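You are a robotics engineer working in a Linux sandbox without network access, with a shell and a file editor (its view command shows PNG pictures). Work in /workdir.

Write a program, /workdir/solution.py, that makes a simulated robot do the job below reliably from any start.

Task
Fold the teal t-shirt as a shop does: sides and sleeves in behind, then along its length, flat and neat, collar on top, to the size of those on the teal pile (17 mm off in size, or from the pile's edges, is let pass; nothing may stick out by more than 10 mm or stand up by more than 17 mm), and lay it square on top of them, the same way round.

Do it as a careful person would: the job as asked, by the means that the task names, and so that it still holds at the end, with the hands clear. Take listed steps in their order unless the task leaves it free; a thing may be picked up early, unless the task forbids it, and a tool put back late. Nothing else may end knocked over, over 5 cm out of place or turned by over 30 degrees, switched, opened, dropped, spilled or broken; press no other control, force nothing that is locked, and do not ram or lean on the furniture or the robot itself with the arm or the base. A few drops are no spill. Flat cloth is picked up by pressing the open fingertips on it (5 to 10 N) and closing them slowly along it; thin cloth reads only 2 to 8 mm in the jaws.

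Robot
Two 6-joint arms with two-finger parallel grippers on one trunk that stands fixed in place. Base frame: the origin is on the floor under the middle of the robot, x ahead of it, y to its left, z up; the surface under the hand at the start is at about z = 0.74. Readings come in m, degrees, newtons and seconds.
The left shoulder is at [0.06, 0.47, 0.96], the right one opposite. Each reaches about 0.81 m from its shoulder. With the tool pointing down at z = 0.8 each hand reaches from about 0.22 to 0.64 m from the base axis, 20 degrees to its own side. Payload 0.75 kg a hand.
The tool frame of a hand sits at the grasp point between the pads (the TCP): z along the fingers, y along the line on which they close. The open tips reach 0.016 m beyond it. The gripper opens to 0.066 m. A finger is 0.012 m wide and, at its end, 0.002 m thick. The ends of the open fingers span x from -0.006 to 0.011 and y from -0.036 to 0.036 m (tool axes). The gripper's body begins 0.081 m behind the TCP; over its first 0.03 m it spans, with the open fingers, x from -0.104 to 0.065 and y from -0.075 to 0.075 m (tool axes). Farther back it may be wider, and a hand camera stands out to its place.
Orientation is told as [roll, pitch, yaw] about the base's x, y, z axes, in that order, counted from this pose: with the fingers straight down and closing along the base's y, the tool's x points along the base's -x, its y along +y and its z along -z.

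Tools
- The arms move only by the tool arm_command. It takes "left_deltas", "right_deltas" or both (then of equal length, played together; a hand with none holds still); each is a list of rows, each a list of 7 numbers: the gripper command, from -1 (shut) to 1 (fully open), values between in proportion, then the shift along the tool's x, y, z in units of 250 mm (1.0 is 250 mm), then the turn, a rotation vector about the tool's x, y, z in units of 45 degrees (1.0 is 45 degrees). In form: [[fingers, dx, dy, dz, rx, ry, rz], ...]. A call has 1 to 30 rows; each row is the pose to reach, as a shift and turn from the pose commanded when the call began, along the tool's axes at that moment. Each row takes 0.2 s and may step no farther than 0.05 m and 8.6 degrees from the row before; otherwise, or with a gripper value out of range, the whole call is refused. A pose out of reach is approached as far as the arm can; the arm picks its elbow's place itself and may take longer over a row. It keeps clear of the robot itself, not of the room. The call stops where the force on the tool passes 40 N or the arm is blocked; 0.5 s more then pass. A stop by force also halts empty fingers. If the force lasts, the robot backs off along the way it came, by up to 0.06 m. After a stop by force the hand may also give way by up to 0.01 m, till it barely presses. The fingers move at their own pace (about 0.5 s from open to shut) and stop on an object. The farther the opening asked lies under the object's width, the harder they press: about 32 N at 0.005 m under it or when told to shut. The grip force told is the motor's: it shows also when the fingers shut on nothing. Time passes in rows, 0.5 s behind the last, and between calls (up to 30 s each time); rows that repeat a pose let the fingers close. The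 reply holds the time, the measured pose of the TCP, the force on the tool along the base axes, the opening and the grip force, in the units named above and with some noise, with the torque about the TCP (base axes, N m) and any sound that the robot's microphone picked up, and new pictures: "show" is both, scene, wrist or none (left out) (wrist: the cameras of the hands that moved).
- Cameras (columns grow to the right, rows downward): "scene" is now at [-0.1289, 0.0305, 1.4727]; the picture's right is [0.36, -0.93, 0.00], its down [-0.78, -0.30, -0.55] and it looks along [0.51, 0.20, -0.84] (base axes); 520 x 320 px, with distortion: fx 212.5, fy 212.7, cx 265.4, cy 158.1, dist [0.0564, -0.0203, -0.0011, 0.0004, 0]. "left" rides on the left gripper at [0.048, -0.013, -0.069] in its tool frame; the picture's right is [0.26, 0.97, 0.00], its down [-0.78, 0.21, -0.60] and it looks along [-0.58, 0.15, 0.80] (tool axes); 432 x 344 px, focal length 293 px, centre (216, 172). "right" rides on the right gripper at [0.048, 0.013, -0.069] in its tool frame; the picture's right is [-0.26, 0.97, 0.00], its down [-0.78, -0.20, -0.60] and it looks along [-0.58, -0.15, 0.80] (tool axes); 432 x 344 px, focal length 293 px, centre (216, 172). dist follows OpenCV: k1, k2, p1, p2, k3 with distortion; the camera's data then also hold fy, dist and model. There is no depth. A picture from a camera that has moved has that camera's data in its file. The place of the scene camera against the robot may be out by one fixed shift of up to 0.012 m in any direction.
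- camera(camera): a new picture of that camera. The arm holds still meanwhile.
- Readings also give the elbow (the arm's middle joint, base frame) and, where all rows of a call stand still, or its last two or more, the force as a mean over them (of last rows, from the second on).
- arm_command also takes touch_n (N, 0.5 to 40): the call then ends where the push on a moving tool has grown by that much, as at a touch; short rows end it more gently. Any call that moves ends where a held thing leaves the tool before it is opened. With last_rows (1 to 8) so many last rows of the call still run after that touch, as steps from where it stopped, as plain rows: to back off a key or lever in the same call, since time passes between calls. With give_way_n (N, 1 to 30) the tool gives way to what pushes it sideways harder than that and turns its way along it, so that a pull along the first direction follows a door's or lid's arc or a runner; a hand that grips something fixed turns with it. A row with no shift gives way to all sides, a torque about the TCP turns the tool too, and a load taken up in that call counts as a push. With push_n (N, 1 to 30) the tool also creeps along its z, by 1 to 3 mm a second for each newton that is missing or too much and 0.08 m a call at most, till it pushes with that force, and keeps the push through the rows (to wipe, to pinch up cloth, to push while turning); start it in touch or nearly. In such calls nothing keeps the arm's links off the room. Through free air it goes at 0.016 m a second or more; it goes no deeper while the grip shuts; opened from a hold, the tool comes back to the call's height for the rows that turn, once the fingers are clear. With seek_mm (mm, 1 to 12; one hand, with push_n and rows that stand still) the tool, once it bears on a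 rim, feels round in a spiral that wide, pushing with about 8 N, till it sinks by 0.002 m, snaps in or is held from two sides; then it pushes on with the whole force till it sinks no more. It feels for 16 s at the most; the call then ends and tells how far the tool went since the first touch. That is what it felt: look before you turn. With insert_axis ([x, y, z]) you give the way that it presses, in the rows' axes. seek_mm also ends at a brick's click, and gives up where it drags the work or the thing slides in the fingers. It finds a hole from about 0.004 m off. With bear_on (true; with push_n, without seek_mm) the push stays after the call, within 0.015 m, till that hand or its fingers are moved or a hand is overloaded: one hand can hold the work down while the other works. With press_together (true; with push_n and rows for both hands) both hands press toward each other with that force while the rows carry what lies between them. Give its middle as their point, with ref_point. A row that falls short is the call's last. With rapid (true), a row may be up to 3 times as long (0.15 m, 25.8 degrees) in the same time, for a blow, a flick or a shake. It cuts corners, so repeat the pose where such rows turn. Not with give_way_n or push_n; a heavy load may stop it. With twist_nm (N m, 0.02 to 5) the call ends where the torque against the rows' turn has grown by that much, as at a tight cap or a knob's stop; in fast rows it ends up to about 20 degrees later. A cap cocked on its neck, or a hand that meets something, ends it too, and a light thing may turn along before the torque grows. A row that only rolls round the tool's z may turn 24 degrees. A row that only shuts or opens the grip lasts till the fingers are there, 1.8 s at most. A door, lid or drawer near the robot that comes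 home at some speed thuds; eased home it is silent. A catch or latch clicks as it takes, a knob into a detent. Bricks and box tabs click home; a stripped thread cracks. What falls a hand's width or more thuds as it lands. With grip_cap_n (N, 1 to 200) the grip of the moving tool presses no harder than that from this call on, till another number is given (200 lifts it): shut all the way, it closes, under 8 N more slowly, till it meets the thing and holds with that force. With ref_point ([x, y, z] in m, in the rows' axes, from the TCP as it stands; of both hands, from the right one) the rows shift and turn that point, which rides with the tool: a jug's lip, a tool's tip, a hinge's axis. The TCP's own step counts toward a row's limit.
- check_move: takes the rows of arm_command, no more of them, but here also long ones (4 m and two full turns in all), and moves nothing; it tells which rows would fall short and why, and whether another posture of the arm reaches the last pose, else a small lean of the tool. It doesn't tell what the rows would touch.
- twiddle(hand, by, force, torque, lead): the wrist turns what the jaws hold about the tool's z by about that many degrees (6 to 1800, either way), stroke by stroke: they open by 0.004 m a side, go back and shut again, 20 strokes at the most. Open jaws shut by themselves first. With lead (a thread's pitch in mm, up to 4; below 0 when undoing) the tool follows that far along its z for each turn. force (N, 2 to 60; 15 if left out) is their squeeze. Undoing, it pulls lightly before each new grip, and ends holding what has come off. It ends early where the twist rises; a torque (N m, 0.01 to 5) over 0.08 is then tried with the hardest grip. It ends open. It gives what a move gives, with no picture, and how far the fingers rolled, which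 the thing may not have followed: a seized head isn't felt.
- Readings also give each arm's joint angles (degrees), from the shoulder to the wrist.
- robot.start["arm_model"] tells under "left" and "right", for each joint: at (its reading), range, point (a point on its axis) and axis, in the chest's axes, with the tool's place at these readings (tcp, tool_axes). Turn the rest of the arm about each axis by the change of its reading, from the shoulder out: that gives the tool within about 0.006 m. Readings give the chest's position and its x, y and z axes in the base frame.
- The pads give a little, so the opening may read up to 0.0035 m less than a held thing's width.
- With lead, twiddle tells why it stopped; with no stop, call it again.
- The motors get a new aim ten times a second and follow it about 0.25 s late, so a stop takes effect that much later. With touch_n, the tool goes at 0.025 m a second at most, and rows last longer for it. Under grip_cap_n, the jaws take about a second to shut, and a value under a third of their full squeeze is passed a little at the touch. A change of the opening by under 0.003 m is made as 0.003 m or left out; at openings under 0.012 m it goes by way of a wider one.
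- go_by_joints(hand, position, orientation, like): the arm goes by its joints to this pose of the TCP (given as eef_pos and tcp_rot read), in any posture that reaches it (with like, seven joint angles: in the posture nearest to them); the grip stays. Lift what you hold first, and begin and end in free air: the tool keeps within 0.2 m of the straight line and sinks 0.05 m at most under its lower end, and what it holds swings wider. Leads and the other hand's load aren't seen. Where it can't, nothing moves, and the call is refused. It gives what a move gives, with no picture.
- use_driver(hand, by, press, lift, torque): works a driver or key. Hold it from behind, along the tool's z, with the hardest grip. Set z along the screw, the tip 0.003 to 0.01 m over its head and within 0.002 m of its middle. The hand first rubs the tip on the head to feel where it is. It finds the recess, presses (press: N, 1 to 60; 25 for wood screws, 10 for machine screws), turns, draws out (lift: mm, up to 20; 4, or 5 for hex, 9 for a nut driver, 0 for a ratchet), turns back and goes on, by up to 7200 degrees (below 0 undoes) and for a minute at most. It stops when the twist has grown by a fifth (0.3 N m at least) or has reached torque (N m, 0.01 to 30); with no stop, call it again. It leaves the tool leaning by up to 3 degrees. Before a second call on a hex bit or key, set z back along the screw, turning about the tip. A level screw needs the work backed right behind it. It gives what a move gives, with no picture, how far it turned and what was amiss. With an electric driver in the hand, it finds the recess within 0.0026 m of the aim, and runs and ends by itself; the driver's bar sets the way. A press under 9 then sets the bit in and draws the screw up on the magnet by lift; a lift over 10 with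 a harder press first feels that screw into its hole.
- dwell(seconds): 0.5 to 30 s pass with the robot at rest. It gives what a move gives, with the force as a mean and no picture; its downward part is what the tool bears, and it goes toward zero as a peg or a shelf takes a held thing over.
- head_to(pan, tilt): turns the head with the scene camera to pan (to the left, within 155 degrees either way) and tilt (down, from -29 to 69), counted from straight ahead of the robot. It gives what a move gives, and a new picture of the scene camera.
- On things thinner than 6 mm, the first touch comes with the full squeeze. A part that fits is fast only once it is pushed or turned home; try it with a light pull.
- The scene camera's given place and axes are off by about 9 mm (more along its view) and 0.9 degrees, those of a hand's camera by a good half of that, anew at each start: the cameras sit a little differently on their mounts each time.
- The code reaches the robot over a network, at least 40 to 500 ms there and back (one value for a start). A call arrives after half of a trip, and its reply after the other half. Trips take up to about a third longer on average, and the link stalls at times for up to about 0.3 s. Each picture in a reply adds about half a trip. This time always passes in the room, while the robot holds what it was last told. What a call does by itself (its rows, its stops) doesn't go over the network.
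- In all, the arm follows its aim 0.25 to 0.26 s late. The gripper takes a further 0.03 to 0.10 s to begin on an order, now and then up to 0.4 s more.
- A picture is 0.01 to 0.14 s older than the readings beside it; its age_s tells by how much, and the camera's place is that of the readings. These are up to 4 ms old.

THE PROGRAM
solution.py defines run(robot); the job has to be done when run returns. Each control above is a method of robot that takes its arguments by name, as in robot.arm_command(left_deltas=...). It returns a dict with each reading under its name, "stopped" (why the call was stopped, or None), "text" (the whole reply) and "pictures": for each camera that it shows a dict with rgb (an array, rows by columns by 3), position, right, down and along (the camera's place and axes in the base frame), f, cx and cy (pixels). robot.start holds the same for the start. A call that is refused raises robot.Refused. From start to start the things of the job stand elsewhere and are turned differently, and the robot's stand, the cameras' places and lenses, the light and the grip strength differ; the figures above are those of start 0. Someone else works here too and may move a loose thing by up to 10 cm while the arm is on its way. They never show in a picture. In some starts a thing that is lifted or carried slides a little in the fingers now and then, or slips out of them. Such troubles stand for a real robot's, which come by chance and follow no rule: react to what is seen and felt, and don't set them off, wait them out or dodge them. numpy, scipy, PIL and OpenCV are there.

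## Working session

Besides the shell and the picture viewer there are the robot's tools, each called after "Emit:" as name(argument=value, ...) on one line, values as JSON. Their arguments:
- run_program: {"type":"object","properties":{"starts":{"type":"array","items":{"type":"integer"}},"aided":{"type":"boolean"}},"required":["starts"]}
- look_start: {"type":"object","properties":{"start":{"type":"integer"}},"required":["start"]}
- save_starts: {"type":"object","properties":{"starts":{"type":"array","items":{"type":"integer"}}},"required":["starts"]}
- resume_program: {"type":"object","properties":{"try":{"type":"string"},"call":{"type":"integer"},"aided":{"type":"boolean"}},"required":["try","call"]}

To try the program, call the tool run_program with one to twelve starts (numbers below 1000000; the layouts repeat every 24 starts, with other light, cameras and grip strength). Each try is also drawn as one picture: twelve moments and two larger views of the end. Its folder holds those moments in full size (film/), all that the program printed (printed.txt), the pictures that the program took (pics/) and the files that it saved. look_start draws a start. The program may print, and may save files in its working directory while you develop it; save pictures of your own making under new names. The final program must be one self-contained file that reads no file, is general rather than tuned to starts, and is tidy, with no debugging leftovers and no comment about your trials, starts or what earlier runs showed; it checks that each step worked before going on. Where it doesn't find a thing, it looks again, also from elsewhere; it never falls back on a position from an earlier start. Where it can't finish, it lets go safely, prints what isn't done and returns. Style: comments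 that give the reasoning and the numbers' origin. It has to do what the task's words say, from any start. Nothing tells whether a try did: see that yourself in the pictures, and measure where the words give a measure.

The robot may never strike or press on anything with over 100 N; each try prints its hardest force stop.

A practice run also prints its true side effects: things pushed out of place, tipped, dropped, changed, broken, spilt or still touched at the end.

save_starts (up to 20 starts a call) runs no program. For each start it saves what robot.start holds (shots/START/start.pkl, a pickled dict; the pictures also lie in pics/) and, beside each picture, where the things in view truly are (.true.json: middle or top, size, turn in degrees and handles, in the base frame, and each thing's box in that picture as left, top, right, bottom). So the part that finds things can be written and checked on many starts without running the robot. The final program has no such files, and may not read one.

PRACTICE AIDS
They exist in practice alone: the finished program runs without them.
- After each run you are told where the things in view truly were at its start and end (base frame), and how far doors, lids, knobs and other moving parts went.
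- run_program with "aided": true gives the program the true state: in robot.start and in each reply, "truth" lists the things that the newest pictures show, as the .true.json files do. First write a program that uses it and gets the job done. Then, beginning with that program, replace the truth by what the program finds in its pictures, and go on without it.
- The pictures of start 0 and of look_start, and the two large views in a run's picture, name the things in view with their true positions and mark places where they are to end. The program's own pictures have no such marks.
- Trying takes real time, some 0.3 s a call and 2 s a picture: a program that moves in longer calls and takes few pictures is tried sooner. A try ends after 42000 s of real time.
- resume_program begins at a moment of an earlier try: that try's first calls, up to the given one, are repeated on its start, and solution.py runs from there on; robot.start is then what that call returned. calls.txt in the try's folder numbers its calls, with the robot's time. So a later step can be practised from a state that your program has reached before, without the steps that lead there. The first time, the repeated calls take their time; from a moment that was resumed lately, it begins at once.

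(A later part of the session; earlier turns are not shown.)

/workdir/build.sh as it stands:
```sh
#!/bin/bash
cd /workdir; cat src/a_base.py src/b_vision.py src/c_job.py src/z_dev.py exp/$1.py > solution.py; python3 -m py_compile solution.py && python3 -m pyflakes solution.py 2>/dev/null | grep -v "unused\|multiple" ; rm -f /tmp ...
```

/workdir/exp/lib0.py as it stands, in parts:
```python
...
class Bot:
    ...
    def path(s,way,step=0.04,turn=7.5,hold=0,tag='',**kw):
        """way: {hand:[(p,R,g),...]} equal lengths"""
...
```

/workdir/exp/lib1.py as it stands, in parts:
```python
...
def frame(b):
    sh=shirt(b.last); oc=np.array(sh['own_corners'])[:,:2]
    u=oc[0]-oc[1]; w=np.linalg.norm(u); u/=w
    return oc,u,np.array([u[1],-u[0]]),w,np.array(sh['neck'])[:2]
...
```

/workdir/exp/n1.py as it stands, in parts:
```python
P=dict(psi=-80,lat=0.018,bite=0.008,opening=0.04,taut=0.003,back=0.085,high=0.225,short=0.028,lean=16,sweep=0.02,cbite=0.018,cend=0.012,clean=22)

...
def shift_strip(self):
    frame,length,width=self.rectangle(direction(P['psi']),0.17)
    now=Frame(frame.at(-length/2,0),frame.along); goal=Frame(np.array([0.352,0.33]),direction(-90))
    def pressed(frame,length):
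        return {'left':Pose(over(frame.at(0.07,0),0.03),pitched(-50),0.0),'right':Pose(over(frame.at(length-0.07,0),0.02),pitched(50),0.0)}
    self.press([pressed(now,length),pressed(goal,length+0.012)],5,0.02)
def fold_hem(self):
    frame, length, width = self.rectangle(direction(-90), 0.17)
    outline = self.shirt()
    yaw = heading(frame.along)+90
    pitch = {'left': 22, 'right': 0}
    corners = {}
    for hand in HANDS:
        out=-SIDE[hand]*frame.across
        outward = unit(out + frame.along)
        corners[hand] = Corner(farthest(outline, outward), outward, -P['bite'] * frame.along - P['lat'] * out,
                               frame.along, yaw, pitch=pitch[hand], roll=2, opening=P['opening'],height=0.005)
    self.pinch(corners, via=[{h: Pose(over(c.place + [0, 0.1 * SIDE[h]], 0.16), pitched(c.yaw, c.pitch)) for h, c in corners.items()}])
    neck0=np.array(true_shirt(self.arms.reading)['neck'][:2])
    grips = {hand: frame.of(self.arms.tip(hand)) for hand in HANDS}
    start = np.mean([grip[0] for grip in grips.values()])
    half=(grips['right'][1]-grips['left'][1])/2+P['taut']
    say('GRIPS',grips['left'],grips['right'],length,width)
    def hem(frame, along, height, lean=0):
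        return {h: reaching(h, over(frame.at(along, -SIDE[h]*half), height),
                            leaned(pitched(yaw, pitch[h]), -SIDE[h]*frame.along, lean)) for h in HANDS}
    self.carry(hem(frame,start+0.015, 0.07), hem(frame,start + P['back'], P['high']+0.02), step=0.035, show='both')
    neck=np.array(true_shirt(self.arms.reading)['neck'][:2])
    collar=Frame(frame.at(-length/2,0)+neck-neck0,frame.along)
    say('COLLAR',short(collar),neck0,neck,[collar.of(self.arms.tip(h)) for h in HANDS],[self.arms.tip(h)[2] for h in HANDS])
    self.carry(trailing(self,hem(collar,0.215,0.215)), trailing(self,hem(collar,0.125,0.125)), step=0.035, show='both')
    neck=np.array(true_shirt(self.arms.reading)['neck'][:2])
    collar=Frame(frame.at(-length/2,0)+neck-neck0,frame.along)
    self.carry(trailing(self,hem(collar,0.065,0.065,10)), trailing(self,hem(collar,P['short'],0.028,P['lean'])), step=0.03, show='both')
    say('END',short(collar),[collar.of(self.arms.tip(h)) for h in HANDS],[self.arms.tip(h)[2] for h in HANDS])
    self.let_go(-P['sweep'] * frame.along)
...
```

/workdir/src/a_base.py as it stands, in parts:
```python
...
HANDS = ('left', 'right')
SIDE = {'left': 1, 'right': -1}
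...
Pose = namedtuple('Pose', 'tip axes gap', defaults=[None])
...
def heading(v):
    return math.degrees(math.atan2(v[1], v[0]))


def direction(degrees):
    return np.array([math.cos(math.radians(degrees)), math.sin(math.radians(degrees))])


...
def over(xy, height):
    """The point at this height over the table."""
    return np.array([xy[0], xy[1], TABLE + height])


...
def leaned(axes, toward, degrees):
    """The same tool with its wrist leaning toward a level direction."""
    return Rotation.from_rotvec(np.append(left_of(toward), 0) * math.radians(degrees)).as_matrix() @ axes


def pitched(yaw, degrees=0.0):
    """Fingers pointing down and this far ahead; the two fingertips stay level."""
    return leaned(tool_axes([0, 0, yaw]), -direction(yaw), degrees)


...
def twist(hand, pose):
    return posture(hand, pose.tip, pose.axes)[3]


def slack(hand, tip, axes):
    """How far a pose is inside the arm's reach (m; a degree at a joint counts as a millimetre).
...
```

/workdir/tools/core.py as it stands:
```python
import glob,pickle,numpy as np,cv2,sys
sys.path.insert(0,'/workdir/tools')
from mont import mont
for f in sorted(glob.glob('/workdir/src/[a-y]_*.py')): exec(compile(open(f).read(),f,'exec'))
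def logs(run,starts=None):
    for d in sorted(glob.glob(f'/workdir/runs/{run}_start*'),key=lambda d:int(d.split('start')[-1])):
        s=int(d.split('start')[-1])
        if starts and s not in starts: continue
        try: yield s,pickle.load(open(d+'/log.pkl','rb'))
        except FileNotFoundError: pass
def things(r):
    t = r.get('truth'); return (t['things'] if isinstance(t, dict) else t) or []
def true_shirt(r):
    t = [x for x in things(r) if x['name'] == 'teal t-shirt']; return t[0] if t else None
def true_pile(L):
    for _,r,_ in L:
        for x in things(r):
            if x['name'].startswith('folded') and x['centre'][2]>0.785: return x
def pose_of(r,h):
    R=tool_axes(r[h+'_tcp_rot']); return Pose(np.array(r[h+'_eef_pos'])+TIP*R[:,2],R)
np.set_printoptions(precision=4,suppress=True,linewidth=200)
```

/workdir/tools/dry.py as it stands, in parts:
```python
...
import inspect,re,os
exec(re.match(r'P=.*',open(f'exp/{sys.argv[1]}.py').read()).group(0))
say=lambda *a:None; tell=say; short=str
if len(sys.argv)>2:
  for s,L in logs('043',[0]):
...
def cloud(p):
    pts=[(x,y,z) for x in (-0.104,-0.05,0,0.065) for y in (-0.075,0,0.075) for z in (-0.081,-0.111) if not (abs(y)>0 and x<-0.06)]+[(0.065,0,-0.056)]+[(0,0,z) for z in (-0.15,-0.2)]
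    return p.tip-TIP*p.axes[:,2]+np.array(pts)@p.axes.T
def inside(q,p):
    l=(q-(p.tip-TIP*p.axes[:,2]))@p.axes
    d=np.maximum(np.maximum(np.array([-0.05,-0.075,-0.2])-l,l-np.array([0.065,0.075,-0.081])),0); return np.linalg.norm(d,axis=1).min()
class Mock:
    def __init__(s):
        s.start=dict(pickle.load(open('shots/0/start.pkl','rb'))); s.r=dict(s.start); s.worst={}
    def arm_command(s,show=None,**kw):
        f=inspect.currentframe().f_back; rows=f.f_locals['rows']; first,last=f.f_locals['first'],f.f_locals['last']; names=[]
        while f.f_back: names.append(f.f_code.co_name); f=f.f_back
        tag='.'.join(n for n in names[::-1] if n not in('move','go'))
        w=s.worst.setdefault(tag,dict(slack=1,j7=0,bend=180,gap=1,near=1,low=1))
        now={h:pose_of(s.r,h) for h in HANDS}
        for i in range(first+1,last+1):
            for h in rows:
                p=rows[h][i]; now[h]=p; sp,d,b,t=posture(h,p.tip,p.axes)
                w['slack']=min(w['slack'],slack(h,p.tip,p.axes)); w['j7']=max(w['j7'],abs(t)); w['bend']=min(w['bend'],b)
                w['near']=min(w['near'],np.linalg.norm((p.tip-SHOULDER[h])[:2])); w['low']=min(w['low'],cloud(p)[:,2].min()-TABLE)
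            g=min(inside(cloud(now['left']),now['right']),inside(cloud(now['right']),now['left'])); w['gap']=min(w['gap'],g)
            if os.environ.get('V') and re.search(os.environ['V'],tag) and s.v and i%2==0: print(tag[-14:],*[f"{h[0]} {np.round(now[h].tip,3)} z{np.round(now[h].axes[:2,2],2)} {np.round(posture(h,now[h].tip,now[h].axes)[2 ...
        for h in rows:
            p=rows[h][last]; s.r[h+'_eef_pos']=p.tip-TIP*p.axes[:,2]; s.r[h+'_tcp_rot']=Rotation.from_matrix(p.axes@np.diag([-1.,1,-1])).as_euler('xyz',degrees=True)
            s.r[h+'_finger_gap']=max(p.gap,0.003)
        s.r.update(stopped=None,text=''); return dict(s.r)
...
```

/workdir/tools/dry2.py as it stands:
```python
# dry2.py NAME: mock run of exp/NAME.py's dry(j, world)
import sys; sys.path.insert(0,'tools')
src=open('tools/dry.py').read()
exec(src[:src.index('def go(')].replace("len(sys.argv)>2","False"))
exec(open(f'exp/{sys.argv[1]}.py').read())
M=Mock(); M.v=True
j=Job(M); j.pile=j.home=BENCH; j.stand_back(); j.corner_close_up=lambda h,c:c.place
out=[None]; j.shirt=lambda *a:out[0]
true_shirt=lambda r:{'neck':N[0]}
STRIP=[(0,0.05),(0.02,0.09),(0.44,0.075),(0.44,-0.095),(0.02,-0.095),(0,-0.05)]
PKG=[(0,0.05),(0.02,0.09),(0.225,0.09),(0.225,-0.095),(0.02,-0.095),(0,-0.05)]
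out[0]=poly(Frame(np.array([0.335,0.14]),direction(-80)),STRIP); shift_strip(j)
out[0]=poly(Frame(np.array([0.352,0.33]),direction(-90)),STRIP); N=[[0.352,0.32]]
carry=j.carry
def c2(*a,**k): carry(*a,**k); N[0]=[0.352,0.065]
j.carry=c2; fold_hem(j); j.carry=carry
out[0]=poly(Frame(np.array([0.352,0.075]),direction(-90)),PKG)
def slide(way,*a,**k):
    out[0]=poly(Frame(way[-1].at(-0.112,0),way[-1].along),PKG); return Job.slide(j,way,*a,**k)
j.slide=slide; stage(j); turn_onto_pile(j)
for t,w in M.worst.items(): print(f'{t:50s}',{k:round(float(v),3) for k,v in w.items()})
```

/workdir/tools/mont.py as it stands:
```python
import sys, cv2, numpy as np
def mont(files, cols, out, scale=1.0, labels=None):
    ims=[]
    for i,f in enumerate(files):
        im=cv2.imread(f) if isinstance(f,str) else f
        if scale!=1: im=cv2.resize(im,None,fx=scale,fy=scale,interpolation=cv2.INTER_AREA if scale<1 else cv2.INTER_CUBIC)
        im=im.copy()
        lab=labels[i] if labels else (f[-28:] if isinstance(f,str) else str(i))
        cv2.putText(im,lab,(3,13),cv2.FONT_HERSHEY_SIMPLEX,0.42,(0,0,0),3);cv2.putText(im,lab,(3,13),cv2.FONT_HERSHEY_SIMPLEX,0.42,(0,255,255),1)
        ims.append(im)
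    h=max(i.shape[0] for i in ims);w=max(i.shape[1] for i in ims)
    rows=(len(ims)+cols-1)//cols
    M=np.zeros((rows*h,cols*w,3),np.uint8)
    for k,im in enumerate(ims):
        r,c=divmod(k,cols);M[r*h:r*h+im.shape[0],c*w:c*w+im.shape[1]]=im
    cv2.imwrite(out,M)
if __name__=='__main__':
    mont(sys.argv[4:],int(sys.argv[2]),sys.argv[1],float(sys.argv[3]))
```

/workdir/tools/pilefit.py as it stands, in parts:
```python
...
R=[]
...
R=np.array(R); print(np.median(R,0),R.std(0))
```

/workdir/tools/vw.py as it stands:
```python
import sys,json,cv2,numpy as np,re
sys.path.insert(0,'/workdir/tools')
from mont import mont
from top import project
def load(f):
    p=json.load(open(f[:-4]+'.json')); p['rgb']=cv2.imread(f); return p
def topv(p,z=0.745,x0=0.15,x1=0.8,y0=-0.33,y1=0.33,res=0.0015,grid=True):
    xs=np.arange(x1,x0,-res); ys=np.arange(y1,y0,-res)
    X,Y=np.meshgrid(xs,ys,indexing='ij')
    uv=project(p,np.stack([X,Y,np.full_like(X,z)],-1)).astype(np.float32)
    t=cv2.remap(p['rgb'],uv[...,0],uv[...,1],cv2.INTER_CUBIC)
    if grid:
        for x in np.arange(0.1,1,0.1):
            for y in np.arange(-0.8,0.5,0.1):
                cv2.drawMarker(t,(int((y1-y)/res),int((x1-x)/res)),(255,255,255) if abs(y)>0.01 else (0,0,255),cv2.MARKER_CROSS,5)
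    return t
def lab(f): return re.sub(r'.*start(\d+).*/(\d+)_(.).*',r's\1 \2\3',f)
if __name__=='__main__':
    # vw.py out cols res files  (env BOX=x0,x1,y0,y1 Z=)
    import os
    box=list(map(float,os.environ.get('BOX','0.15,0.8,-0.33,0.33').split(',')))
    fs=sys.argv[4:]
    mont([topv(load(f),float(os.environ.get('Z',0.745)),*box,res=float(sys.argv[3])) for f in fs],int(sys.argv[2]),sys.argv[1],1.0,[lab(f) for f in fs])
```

View /workdir/runs/053_start7/film.png

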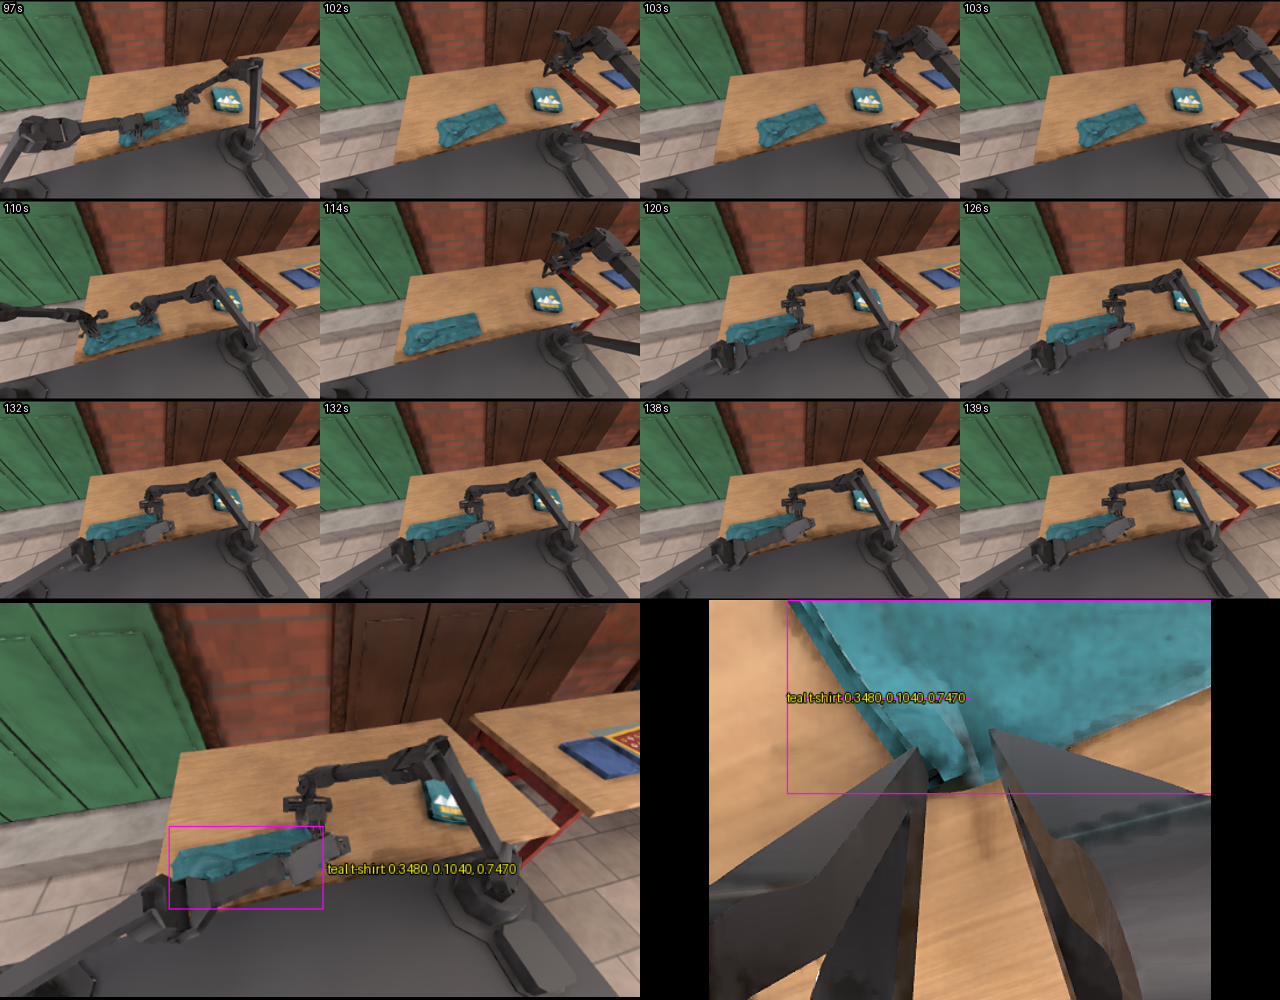

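```bash
cd /workdir && cat > tools/t3.py <<'EOF'
import sys; sys.path.insert(0,'tools')
src=open('tools/dry.py').read()
exec(src[:src.index('class Mock')].replace("len(sys.argv)>2","False").replace("sys.argv[1]","'n1'"))
def gap(a,b): return min(inside(cloud(a),b),inside(cloud(b),a))
for yl,pl,yr,pr in [(0,22,0,0),(-35,25,0,0),(-35,25,35,0),(-35,25,35,10),(-45,25,45,0),(-45,25,45,10),(-45,30,45,10),(-35,25,-10,0),(-30,25,-30,0),(-30,25,-30,-10),(-45,25,-45,-10),(-45,25,-45,-20),(-30,30,-30,-10)]:
    L=lambda y:Pose(over((0.282,y),0),pitched(yl,pl)); R=lambda y:Pose(over((0.416,y),0),pitched(yr,pr))
    ymin=min(y for y in np.arange(-0.25,0,0.002) if slack('left',L(y).tip+0.015*L(y).axes[:,2],L(y).axes)>0.002)
    ymax=max(y for y in np.arange(-0.1,0.25,0.002) if slack('right',R(y).tip+[0,0,0.025],R(y).axes)>0.002)
    print(yl,pl,yr,pr,'left ymin %.3f right ymax %.3f gap %.3f'%(ymin,ymax,gap(L(0),R(0))),'minx',round(cloud(L(-0.1))[:,0].min(),3),'twist',round(twist('left',L(-0.1))),round(twist('right',R(-0.1))))
EOF
python3 tools/t3.py; cat exp/m1.py | head -30
```

```text
0 22 0 0 left ymin -0.088 right ymax 0.002 gap 0.009 minx 0.174 twist -83 46
-35 25 0 0 left ymin -0.134 right ymax 0.002 gap 0.022 minx 0.147 twist -54 46
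-35 25 35 0 left ymin -0.134 right ymax 0.002 gap 0.018 minx 0.147 twist -54 11
-35 25 35 10 left ymin -0.134 right ymax 0.046 gap 0.002 minx 0.147 twist -54 14
-45 25 45 0 left ymin -0.142 right ymax 0.002 gap 0.015 minx 0.149 twist -41 1
-45 25 45 10 left ymin -0.142 right ymax 0.048 gap 0.001 minx 0.149 twist -41 1
-45 30 45 10 left ymin -0.152 right ymax 0.048 gap 0.000 minx 0.144 twist -50 1
-35 25 -10 0 left ymin -0.134 right ymax 0.002 gap 0.019 minx 0.147 twist -54 56
-30 25 -30 0 left ymin -0.128 right ymax 0.002 gap 0.000 minx 0.147 twist -60 76
-30 25 -30 -10 left ymin -0.128 right ymax -0.006 gap 0.020 minx 0.147 twist -60 67
-45 25 -45 -10 left ymin -0.142 right ymax 0.008 gap 0.020 minx 0.149 twist -41 81
-45 25 -45 -20 left ymin -0.142 right ymax 0.008 gap 0.027 minx 0.149 twist -41 71
-30 30 -30 -10 left ymin -0.136 right ymax -0.006 gap 0.032 minx 0.141 twist -68 67
import re
def job(robot):
    j,s,t=resumed(robot,'04[4-9]'); j.stand_back(); a=j.arms
    a.move({'left':Pose(np.array([0.45,0.2,0.9]),pitched(10,0),OPEN),'right':Pose(np.array([0.3,-0.05,0.9]),pitched(10,20),OPEN)})
    for ry,rp in ((10,10),(10,20),(10,30),(30,20),(45,20)):
      for ly,lp in ((10,-10),(10,0),(10,10),(-10,0),(-25,10)):
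            line=[]
            for sp in (0.11,0.125,0.14,0.155,0.17):
                R=Pose(np.array([0.31,0.05,0.76]),pitched(ry,rp),0.0); Lf=Pose(R.tip+sp*np.append(direction(10),0),pitched(ly,lp),0.0)
                r=robot.r.check_move(right_deltas=[a._row(a.aim['right'],R)],left_deltas=[a._row(a.aim['left'],Lf)]); tx=r['text']
                line.append('ok' if 'short' not in tx else re.findall(r'row 1: ([^;]*);',tx)[0][-12:]+max(re.findall(r'short by ([0-9.]+)',tx)))
            say(ry,rp,ly,lp,line)
    say(tx)
```

```bash
cd /workdir && python3 - <<'EOF'
s=open('exp/n1.py').read()
s=s.replace("[0.352,0.33]","[0.352,0.348]")
s=s.replace("    yaw = heading(frame.along)+90\n","    yaw = {h:heading(frame.along)+90-35*SIDE[h] for h in HANDS}\n")
s=s.replace("pitch = {'left': 22, 'right': 0}","pitch = {'left': 26, 'right': 0}")
s=s.replace("""-P['bite'] * frame.along - P['lat'] * out,
                               frame.along, yaw, pitch""","""-P['bite'] * frame.along - P['lat'] * out,
                               SIDE[hand]*0-direction(yaw[hand]+90), yaw[hand], pitch""")
s=s.replace("leaned(pitched(yaw, pitch[h]), -SIDE[h]*frame.along, lean)","leaned(pitched(yaw[h], pitch[h]), -SIDE[h]*frame.along, lean*(h=='right'))")
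s=s.replace("lat=0.018,bite=0.008","lat=0.014,bite=0.010")
open('exp/n1.py','w').write(s)
EOF
python3 tools/dry2.py n1 | grep fold_hem; ./build.sh n1
```

```text
fold_hem.pinch                                     {'slack': 0.015, 'j7': 56.403, 'bend': 43.52, 'gap': 0.02, 'near': 0.244, 'low': 0.047}
fold_hem.c2.carry                                  {'slack': 0.005, 'j7': 67.788, 'bend': 22.288, 'gap': 0.019, 'near': 0.456, 'low': 0.064}
fold_hem.let_go.stand_back                         {'slack': 0.004, 'j7': 69.267, 'bend': 20.554, 'gap': 0.009, 'near': 0.241, 'low': 0.065}
```

Emit:
resume_program(try="044_start7", call=35, aided=true)

```text
start 7: the program ran to its end; ended at 202 s after 30 calls; force stops 0; side effects: none; picture: runs/054_start7/film.png
truly, at the start (base frame, m): teal t-shirt middle [0.464, -0.069, 0.768], its own corners (two of the hem, then the upper outer ends) [[0.412, -0.03, 0.742], [0.407, -0.121, 0.742], [0.425, -0.158, 0.741], [0.454, 0.023, 0.741]], the middle of its top edge [0.549, -0.125, 0.742], 20% lying open; folded teal t-shirt middle [0.427, -0.647, 0.792], turned -112.0 degrees; folded teal t-shirt middle [0.426, -0.655, 0.771], turned -110.0 degrees; folded teal t-shirt middle [0.433, -0.649, 0.75], turned -113.0 degrees
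truly, at the end (base frame, m): teal t-shirt middle [0.379, -0.002, 0.755], its own corners (two of the hem, then the upper outer ends) [[0.462, 0.026, 0.773], [0.415, -0.041, 0.773], [0.41, 0.016, 0.748], [0.407, -0.055, 0.744]], the middle of its top edge [0.397, -0.016, 0.742], 25% lying open; folded teal t-shirt middle [0.427, -0.647, 0.792], turned -112.0 degrees; folded teal t-shirt middle [0.426, -0.655, 0.771], turned -110.0 degrees
```

```bash
cd /workdir && cut -c1-260 runs/054_start7/log.txt | sed -n '20,200p'; BOX=0.18,0.78,-0.25,0.4 python3 tools/seq.py v/a.png 6 1.0 'top:stand_back,r:look_down' 054;  python3 tools/seq.py v/b.png 5 1.0 's:carry,l:carry,r:carry' 054
```

```text
[5] job.fold_hem.pinch both t=117.5 real=51  
     left tip [0.2914, -0.0752, 0.7697] [3.8, -24.1, -34.9] err [1, 18, -12] F [-0.6, 3.3, 0.2] gap 0.0658  
     right tip [0.4233, -0.0834, 0.7756] [2.0, 0.5, 36.8] err [-5, 3, -6] F [-1.6, -1.8, 1.2] gap 0.066  
     shirt [[0.365, -0.105, 0.751], [0.325, -0.099, 0.756], [0.371, 0.238, 0.753], [0.313, 0.228, 0.772]] [0.347, 0.319, 0.742] 0.772
  > corner_close_up left [0.2768, -0.1036] -> [ 0.2656 -0.1156]
  > corner_close_up right [0.4427, -0.0963] -> [ 0.4452 -0.0948]
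[6] job.fold_hem.pinch both t=118.9 real=54  
     left tip [0.2743, -0.1034, 0.7627] [3.9, -24.3, -35.8] err [-1, 17, -12] F [-0.1, 3.3, 0.4] gap 0.0398  
     right tip [0.4267, -0.0841, 0.7621] [2.3, 0.7, 36.7] err [-9, 4, -8] F [-1.8, -2.3, 1.0] gap 0.04  
     shirt [[0.365, -0.105, 0.751], [0.325, -0.099, 0.756], [0.371, 0.238, 0.753], [0.313, 0.228, 0.772]] [0.347, 0.319, 0.742] 0.772
[7] job.fold_hem.pinch both t=119.7 real=57  
     left tip [0.2738, -0.1035, 0.7508] [3.7, -24.2, -35.7] err [-4, 15, -11] F [-0.9, 3.2, 0.9] gap 0.0398  
     right tip [0.4299, -0.0843, 0.7505] [2.3, 0.7, 36.7] err [-10, 5, -7] F [-2.8, -2.1, 0.4] gap 0.04  
     shirt [[0.365, -0.105, 0.751], [0.325, -0.099, 0.756], [0.371, 0.238, 0.753], [0.313, 0.228, 0.772]] [0.347, 0.319, 0.742] 0.772
[8] job.fold_hem.pinch! both t=127.3 real=134  
     left tip [0.2823, -0.1107, 0.7426] [3.1, -25.3, -35.1] err [5, 7, -19] F [-1.1, 4.3, 6.3] gap 0.0022  
     right tip [0.4319, -0.08, 0.7422] [2.6, -0.1, 36.5] err [-7, 9, -16] F [-2.7, -0.4, 6.1] gap 0.006  
     shirt [[0.377, -0.114, 0.756], [0.324, -0.119, 0.753], [0.369, 0.222, 0.753], [0.311, 0.211, 0.772]] [0.345, 0.304, 0.742] 0.772
GRIPS [0.2243, -0.0778] [0.1967, 0.0725] 0.4479026984077261 0.1822621362267852
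[9] job.fold_hem.carry both t=129.8 real=151  
     left tip [0.2893, -0.1776, 0.9743] [-13.4, -38.5, -25.9] err [6, 4, -11] F [-1.0, 5.5, -1.3] gap 0.0022  
     right tip [0.4389, -0.1812, 0.968] [0.0, 2.0, 36.0] err [-1, -3, -17] F [-0.2, -0.7, -2.1] gap 0.0034  
     shirt [[0.376, -0.201, 0.978], [0.333, -0.181, 0.983], [0.416, 0.003, 0.753], [0.359, -0.005, 0.771]] [0.396, 0.086, 0.742] 0.989
COLLAR F(0.402,0.121,-88.8) [0.345, 0.304] [0.396, 0.086] [array([ 0.29621716, -0.11859085]), array([0.30299569, 0.03095237])] [np.float64(0.974319162606785), np.float64(0.9680097467676945)]
[10] job.fold_hem.carry both t=131.9 real=167  
     left tip [0.3197, -0.0091, 0.8584] [0.9, -24.5, -34.2] err [-1, 0, -16] F [1.9, -2.7, -1.1] gap 0.0022  
     right tip [0.4824, -0.0041, 0.872] [2.4, -12.4, 36.1] err [-1, -4, -8] F [-2.7, -3.3, -0.7] gap 0.0034  
     shirt [[0.422, -0.029, 0.871], [0.362, -0.01, 0.872], [0.421, 0.0, 0.753], [0.365, -0.016, 0.772]] [0.391, 0.079, 0.742] 0.889
[11] job.fold_hem.carry both t=133.6 real=182  
     left tip [0.3183, 0.0845, 0.7738] [0.3, -25.2, -33.8] err [-2, 0, -9] F [2.1, -1.6, -1.0] gap 0.0022  
     right tip [0.4791, 0.0866, 0.7726] [20.2, -29.5, 32.8] err [3, -5, -3] F [-0.4, -0.1, 0.8] gap 0.0032  
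     shirt [[0.422, 0.065, 0.783], [0.362, 0.084, 0.784], [0.421, 0.012, 0.752], [0.357, 0.001, 0.762]] [0.382, 0.087, 0.742] 0.797
END F(0.397,0.114,-88.8) [array([ 0.02793675, -0.07897975]), array([0.02911922, 0.08184544])] [np.float64(0.7738229656108694), np.float64(0.7726308360326618)]
[12] job.fold_hem.let_go.stand_back both t=142.9 real=238  
     left tip [0.2965, 0.4515, 1.1074] [-1.4, -24.1, -19.3] err [-3, 1, -13] F [-0.9, -0.8, -1.3] gap 0.066  
     right tip [0.3008, -0.4538, 1.1092] [0.7, -24.3, 19.5] err [1, -4, -11] F [-1.0, 0.7, -1.0] gap 0.066  
     shirt [[0.42, 0.146, 0.742], [0.361, 0.127, 0.742], [0.421, 0.012, 0.752], [0.357, 0.0, 0.762]] [0.382, 0.087, 0.742] 0.795
[13] job.look_down right t=146.7 real=240  
     right tip [0.3384, -0.0333, 1.0355] [-0.1, 36.1, -93.9] err [0, -7, -8] F [-1.2, -1.8, -0.7] gap 0.066  
     shirt [[0.42, 0.146, 0.742], [0.361, 0.127, 0.742], [0.421, 0.012, 0.752], [0.357, 0.0, 0.762]] [0.382, 0.087, 0.742] 0.795
[14] job.stand_back both t=150.3 real=243  
     left tip [0.297, 0.4514, 1.1091] [-1.4, -24.3, -19.3] err [-3, 1, -11] F [0.1, -0.2, -0.9] gap 0.066  
     right tip [0.3012, -0.4522, 1.1187] [0.3, -24.8, 19.5] err [1, -2, -1] F [0.7, -0.7, 0.6] gap 0.066  
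     shirt [[0.42, 0.146, 0.742], [0.361, 0.127, 0.742], [0.421, 0.012, 0.752], [0.357, 0.0, 0.762]] [0.382, 0.087, 0.742] 0.795
  > rectangle -> F(0.403,0.031,-82.0) 0.232 0.2173
[15] job.stage.slide.press both t=153.6 real=246  
     left tip [0.4477, 0.0912, 0.7669] [-1.2, -17.5, -41.2] err [2, 2, -3] F [0.8, -0.9, 0.4] gap 0.0  
     right tip [0.3626, -0.0112, 0.7695] [17.6, 2.2, -41.4] err [4, -3, -1] F [-0.6, 0.8, 0.5] gap 0.0  
     shirt [[0.42, 0.146, 0.742], [0.361, 0.127, 0.742], [0.421, 0.012, 0.753], [0.356, -0.001, 0.758]] [0.382, 0.087, 0.742] 0.79
[16] job.stage.slide.press! both t=158.2 real=297  
     left tip [0.4267, 0.0619, 0.7486] [-17.7, -0.1, 40.4] err [6, 3, -21] F [-0.3, 2.4, 3.7] gap 0.0  
     right tip [0.5147, -0.051, 0.7527] [0.8, -17.6, 40.1] err [-5, 8, -17] F [-3.7, -2.0, 4.0] gap 0.0  
     shirt [[0.367, 0.057, 0.742], [0.375, -0.012, 0.742], [0.501, 0.008, 0.753], [0.498, -0.058, 0.746]] [0.419, -0.004, 0.742] 0.783
[17] job.stage.slide.press.stand_back both t=161.7 real=313  
     left tip [0.2973, 0.4447, 1.1126] [-1.5, -24.3, -19.5] err [-3, -5, -7] F [0.6, -0.3, -1.9] gap 0.0656  
     right tip [0.3023, -0.4548, 1.111] [0.7, -24.5, 19.3] err [2, -5, -9] F [-0.4, 1.1, -0.6] gap 0.066  
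     shirt [[0.369, 0.054, 0.742], [0.375, -0.012, 0.742], [0.501, 0.008, 0.754], [0.496, -0.06, 0.755]] [0.42, -0.005, 0.742] 0.786
  > rectangle -> F(0.484,-0.000,-5.7) 0.2453 0.2076
[18] job.stage.slide.press both t=165.0 real=316  
     left tip [0.4497, 0.0664, 0.7705] [-11.9, -13.8, -4.4] err [-1, -2, 0] F [1.0, -1.1, 0.6] gap 0.0  
     right tip [0.4484, -0.07, 0.7728] [14.3, -11.3, -7.2] err [11, -9, 3] F [-0.6, 0.0, 0.8] gap 0.0  
     shirt [[0.369, 0.054, 0.742], [0.375, -0.012, 0.742], [0.501, 0.008, 0.754], [0.496, -0.06, 0.755]] [0.42, -0.005, 0.742] 0.786
[19] job.stage.slide.press! both t=168.6 real=350  
     left tip [0.5751, 0.0615, 0.7516] [-12.4, -14.9, 1.3] err [-5, -10, -18] F [-5.6, 3.3, 2.5] gap 0.0  
     right tip [0.59, -0.0717, 0.746] [12.3, -15.6, -1.7] err [10, -1, -24] F [-3.4, -3.0, 2.1] gap 0.0  
     shirt [[0.495, 0.042, 0.742], [0.507, -0.028, 0.742], [0.63, 0.01, 0.754], [0.631, -0.059, 0.755]] [0.552, -0.013, 0.742] 0.786
[20] job.stage.slide.press.stand_back both t=172.1 real=363  
     left tip [0.2993, 0.4521, 1.1102] [-0.9, -25.1, -19.3] err [-1, 2, -10] F [0.2, -0.7, -1.1] gap 0.066  
     right tip [0.2977, -0.4528, 1.1095] [1.0, -25.0, 18.9] err [-2, -3, -10] F [0.4, 1.1, -1.6] gap 0.066  
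     shirt [[0.494, 0.042, 0.742], [0.506, -0.026, 0.742], [0.629, 0.01, 0.754], [0.63, -0.059, 0.755]] [0.551, -0.012, 0.742] 0.786
  > rectangle -> F(0.615,-0.004,-2.9) 0.251 0.2053
[21] job.turn_onto_pile.pinch both t=176.5 real=366  
     left tip [0.5163, 0.0768, 0.8254] [-4.7, 14.6, 86.6] err [6, 5, 3] F [0.7, -0.2, -0.1] gap 0.066  
     right tip [0.5087, -0.0708, 0.8236] [4.5, 14.2, -92.3] err [5, -3, 2] F [0.6, 0.7, 0.5] gap 0.066  
     shirt [[0.494, 0.042, 0.742], [0.506, -0.026, 0.742], [0.629, 0.01, 0.754], [0.63, -0.059, 0.755]] [0.551, -0.012, 0.742] 0.786
  > corner_close_up left [0.4938, 0.0927] -> [0.4988 0.1051]
  > corner_close_up right [0.4846, -0.0871] -> [ 0.4999 -0.0746]
[22] job.turn_onto_pile.pinch both t=177.6 real=367  
     left tip [0.513, 0.0808, 0.7649] [-4.8, 14.3, 86.0] err [3, -1, 4] F [0.7, -1.6, 0.7] gap 0.0504  
     right tip [0.5155, -0.0615, 0.7591] [3.7, 13.2, -92.5] err [2, -7, -3] F [-2.3, -2.3, 0.6] gap 0.0504  
     shirt [[0.494, 0.042, 0.742], [0.506, -0.026, 0.742], [0.629, 0.01, 0.754], [0.63, -0.059, 0.755]] [0.551, -0.012, 0.742] 0.786
[23] job.turn_onto_pile.pinch both t=178.3 real=373  
     left tip [0.5165, 0.0864, 0.7507] [-4.8, 14.3, 86.1] err [4, -1, 3] F [-0.6, 0.2, 0.3] gap 0.0504  
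     right tip [0.5205, -0.0577, 0.751] [3.9, 13.4, -92.5] err [4, -6, -3] F [-2.0, -1.9, 0.1] gap 0.0504  
     shirt [[0.494, 0.043, 0.742], [0.506, -0.026, 0.742], [0.629, 0.01, 0.754], [0.63, -0.059, 0.755]] [0.551, -0.012, 0.742] 0.786
[24] job.turn_onto_pile.pinch! both t=182.4 real=420  
     left tip [0.5205, 0.0854, 0.7465] [-5.3, 14.7, 86.1] err [8, -1, -1] F [-1.9, 0.8, 5.8] gap 0.0044  
     right tip [0.5267, -0.0513, 0.7423] [4.8, 14.1, -92.2] err [10, 0, -12] F [-3.2, -2.5, 5.4] gap 0.0024  
     shirt [[0.49, 0.052, 0.742], [0.499, -0.021, 0.742], [0.625, 0.013, 0.754], [0.623, -0.056, 0.755]] [0.545, -0.008, 0.741] 0.787
[25] job.turn_onto_pile.carry both t=186.5 real=465  
     left tip [0.3536, 0.0749, 0.8518] [10.6, 14.5, 92.9] err [-6, 7, -8] F [-2.6, 0.2, 0.1] gap 0.0042  
     right tip [0.3521, -0.0691, 0.8557] [-10.5, 15.4, -92.6] err [-7, -1, -4] F [-1.8, 0.0, 1.2] gap 0.0024  
     shirt [[0.326, 0.061, 0.861], [0.343, -0.044, 0.834], [0.398, 0.017, 0.749], [0.402, -0.055, 0.745]] [0.39, -0.016, 0.741] 0.871
[26] job.turn_onto_pile.carry both t=188.4 real=494  
     left tip [0.447, 0.0646, 0.764] [22.1, 15.2, 96.2] err [-6, 2, -7] F [-4.1, 3.0, 1.7] gap 0.0042  
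     right tip [0.4449, -0.0656, 0.7608] [-22.0, 15.4, -95.6] err [-9, 2, -7] F [-4.0, -2.9, 0.0] gap 0.0024  
     shirt [[0.431, 0.057, 0.781], [0.417, -0.042, 0.772], [0.411, 0.016, 0.748], [0.407, -0.055, 0.743]] [0.397, -0.016, 0.742] 0.806
[27] job.turn_onto_pile.let_go.stand_back both t=193.3 real=513  
     left tip [0.3135, 0.4268, 1.1029] [-1.8, -21.3, -11.8] err [2, -2, -3] F [1.4, -0.1, 1.3] gap 0.0632  
     right tip [0.3101, -0.4279, 1.1013] [2.1, -21.7, 11.9] err [-2, 1, -4] F [0.2, 0.5, 1.1] gap 0.0636  
     shirt [[0.462, 0.026, 0.773], [0.415, -0.041, 0.773], [0.41, 0.016, 0.748], [0.407, -0.055, 0.744]] [0.397, -0.016, 0.742] 0.803
[28] job.turn_onto_pile.let_go.stand_back both t=194.6 real=514  
     left tip [0.3004, 0.4477, 1.1175] [0.1, -24.6, -19.9] err [0, -2, -3] F [1.6, -0.1, 1.0] gap 0.066  
     right tip [0.2973, -0.4496, 1.1156] [0.4, -24.8, 20.1] err [-3, 0, -4] F [0.6, 1.1, 0.3] gap 0.0636  
     shirt [[0.462, 0.026, 0.773], [0.415, -0.041, 0.773], [0.41, 0.016, 0.748], [0.407, -0.055, 0.744]] [0.397, -0.016, 0.742] 0.803
[29] job.look_down right t=198.4 real=517  
     right tip [0.3288, 0.01, 1.0345] [-0.1, 35.9, -90.7] err [-3, -3, -9] F [-0.9, -1.6, -0.8] gap 0.0636  
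     shirt [[0.462, 0.026, 0.773], [0.415, -0.041, 0.773], [0.41, 0.016, 0.748], [0.407, -0.055, 0.744]] [0.397, -0.016, 0.742] 0.803
[30] job.stand_back both t=202.0 real=519  
     left tip [0.2997, 0.4479, 1.1167] [0.0, -24.4, -19.9] err [0, -2, -3] F [1.2, -0.8, 0.8] gap 0.066  
     right tip [0.2963, -0.4483, 1.1149] [0.6, -24.8, 19.8] err [-4, 2, -5] F [1.6, 0.5, 1.3] gap 0.0636  
     shirt [[0.462, 0.026, 0.773], [0.415, -0.041, 0.773], [0.41, 0.016, 0.748], [0.407, -0.055, 0.744]] [0.397, -0.016, 0.742] 0.803
```

View /workdir/v/a.png

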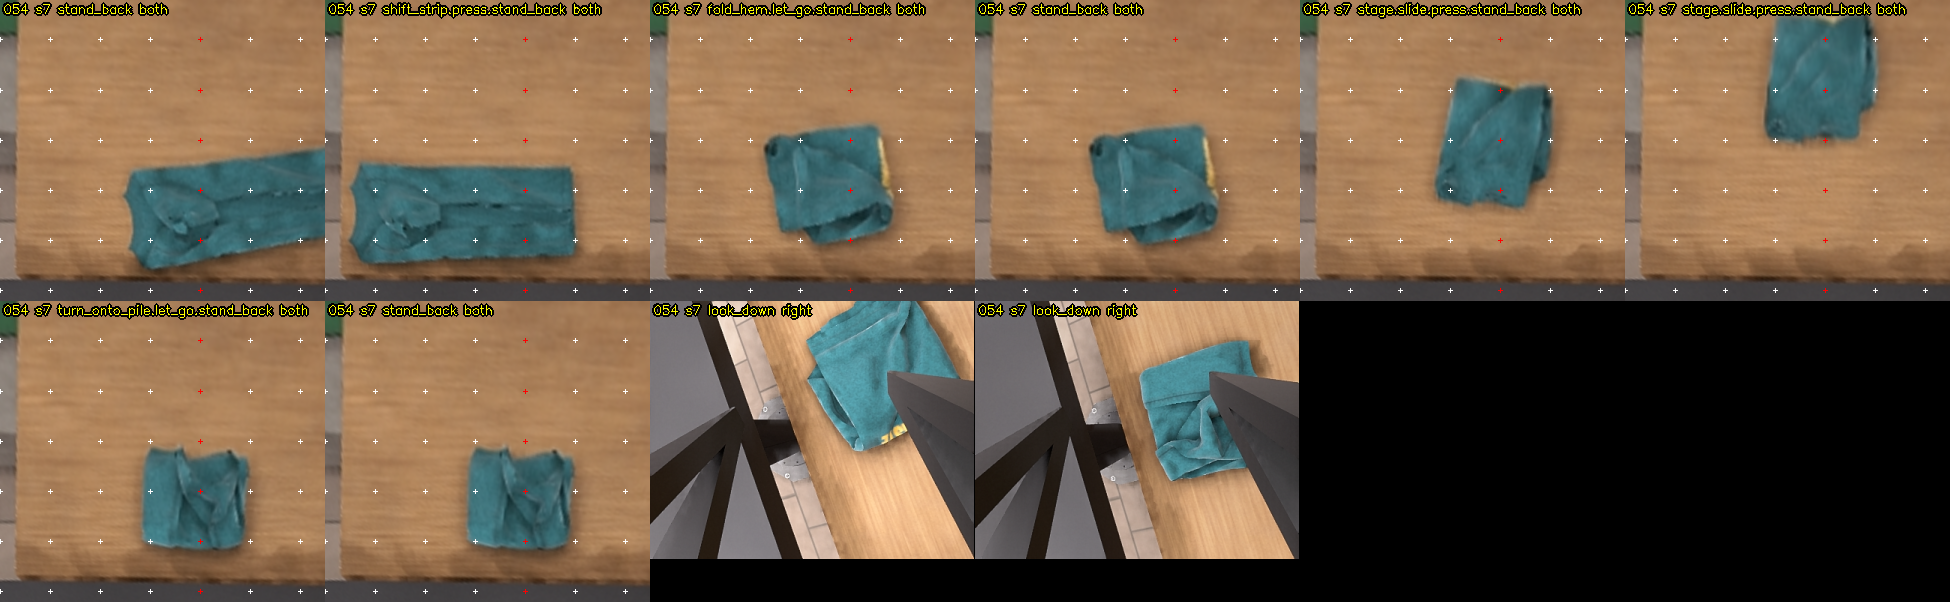

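View /workdir/v/b.png

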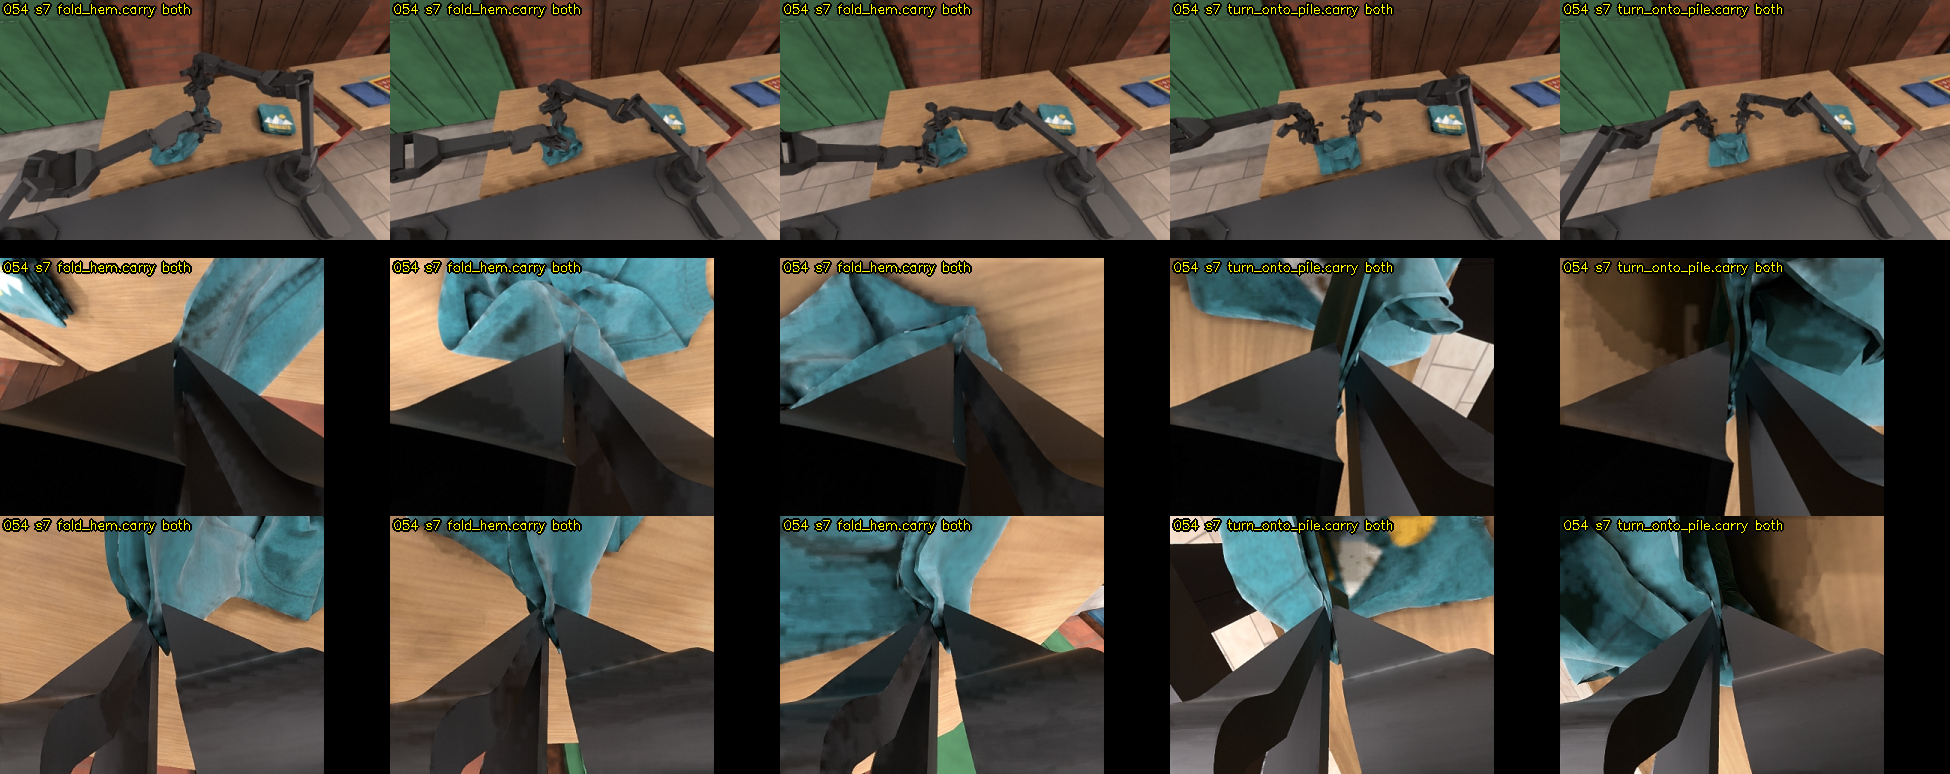

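```bash
cd /workdir && cat > tools/t4.py <<'EOF'
exec(open('tools/core.py').read())
import os
for d in sorted(glob.glob('runs/0[2-5]*')):
    try: L=pickle.load(open(d+'/log.pkl','rb'))
    except Exception: continue
    T=[true_shirt(e[1]) for e in L if isinstance(e[1],dict) and true_shirt(e[1])]
    if not T: continue
    t=T[-1]
    if d.endswith('024_start0'): print(t)
    s=t.get('size')
    if s and max(s[:2])<0.27: print(d,s,t['top_z'],t.get('centre'),{k:v for k,v in t.items() if k in('open','lying_open','flat')})
EOF
python3 tools/t4.py | tail -50
```

```text
{'name': 'teal t-shirt', 'centre': [0.423, -0.374, 0.813], 'corners': [[0.319, -0.29, 0.81], [0.333, -0.474, 0.813], [0.524, -0.479, 0.816], [0.511, -0.27, 0.785]], 'top_z': 0.839, 'own_corners': [[0.518, -0.3, 0.814], [0.513, -0.401, 0.811], [0.461, -0.349, 0.817], [0.45, -0.32, 0.814]], 'lies_open': 0.29, 'neck': [0.531, -0.38, 0.807]}
```

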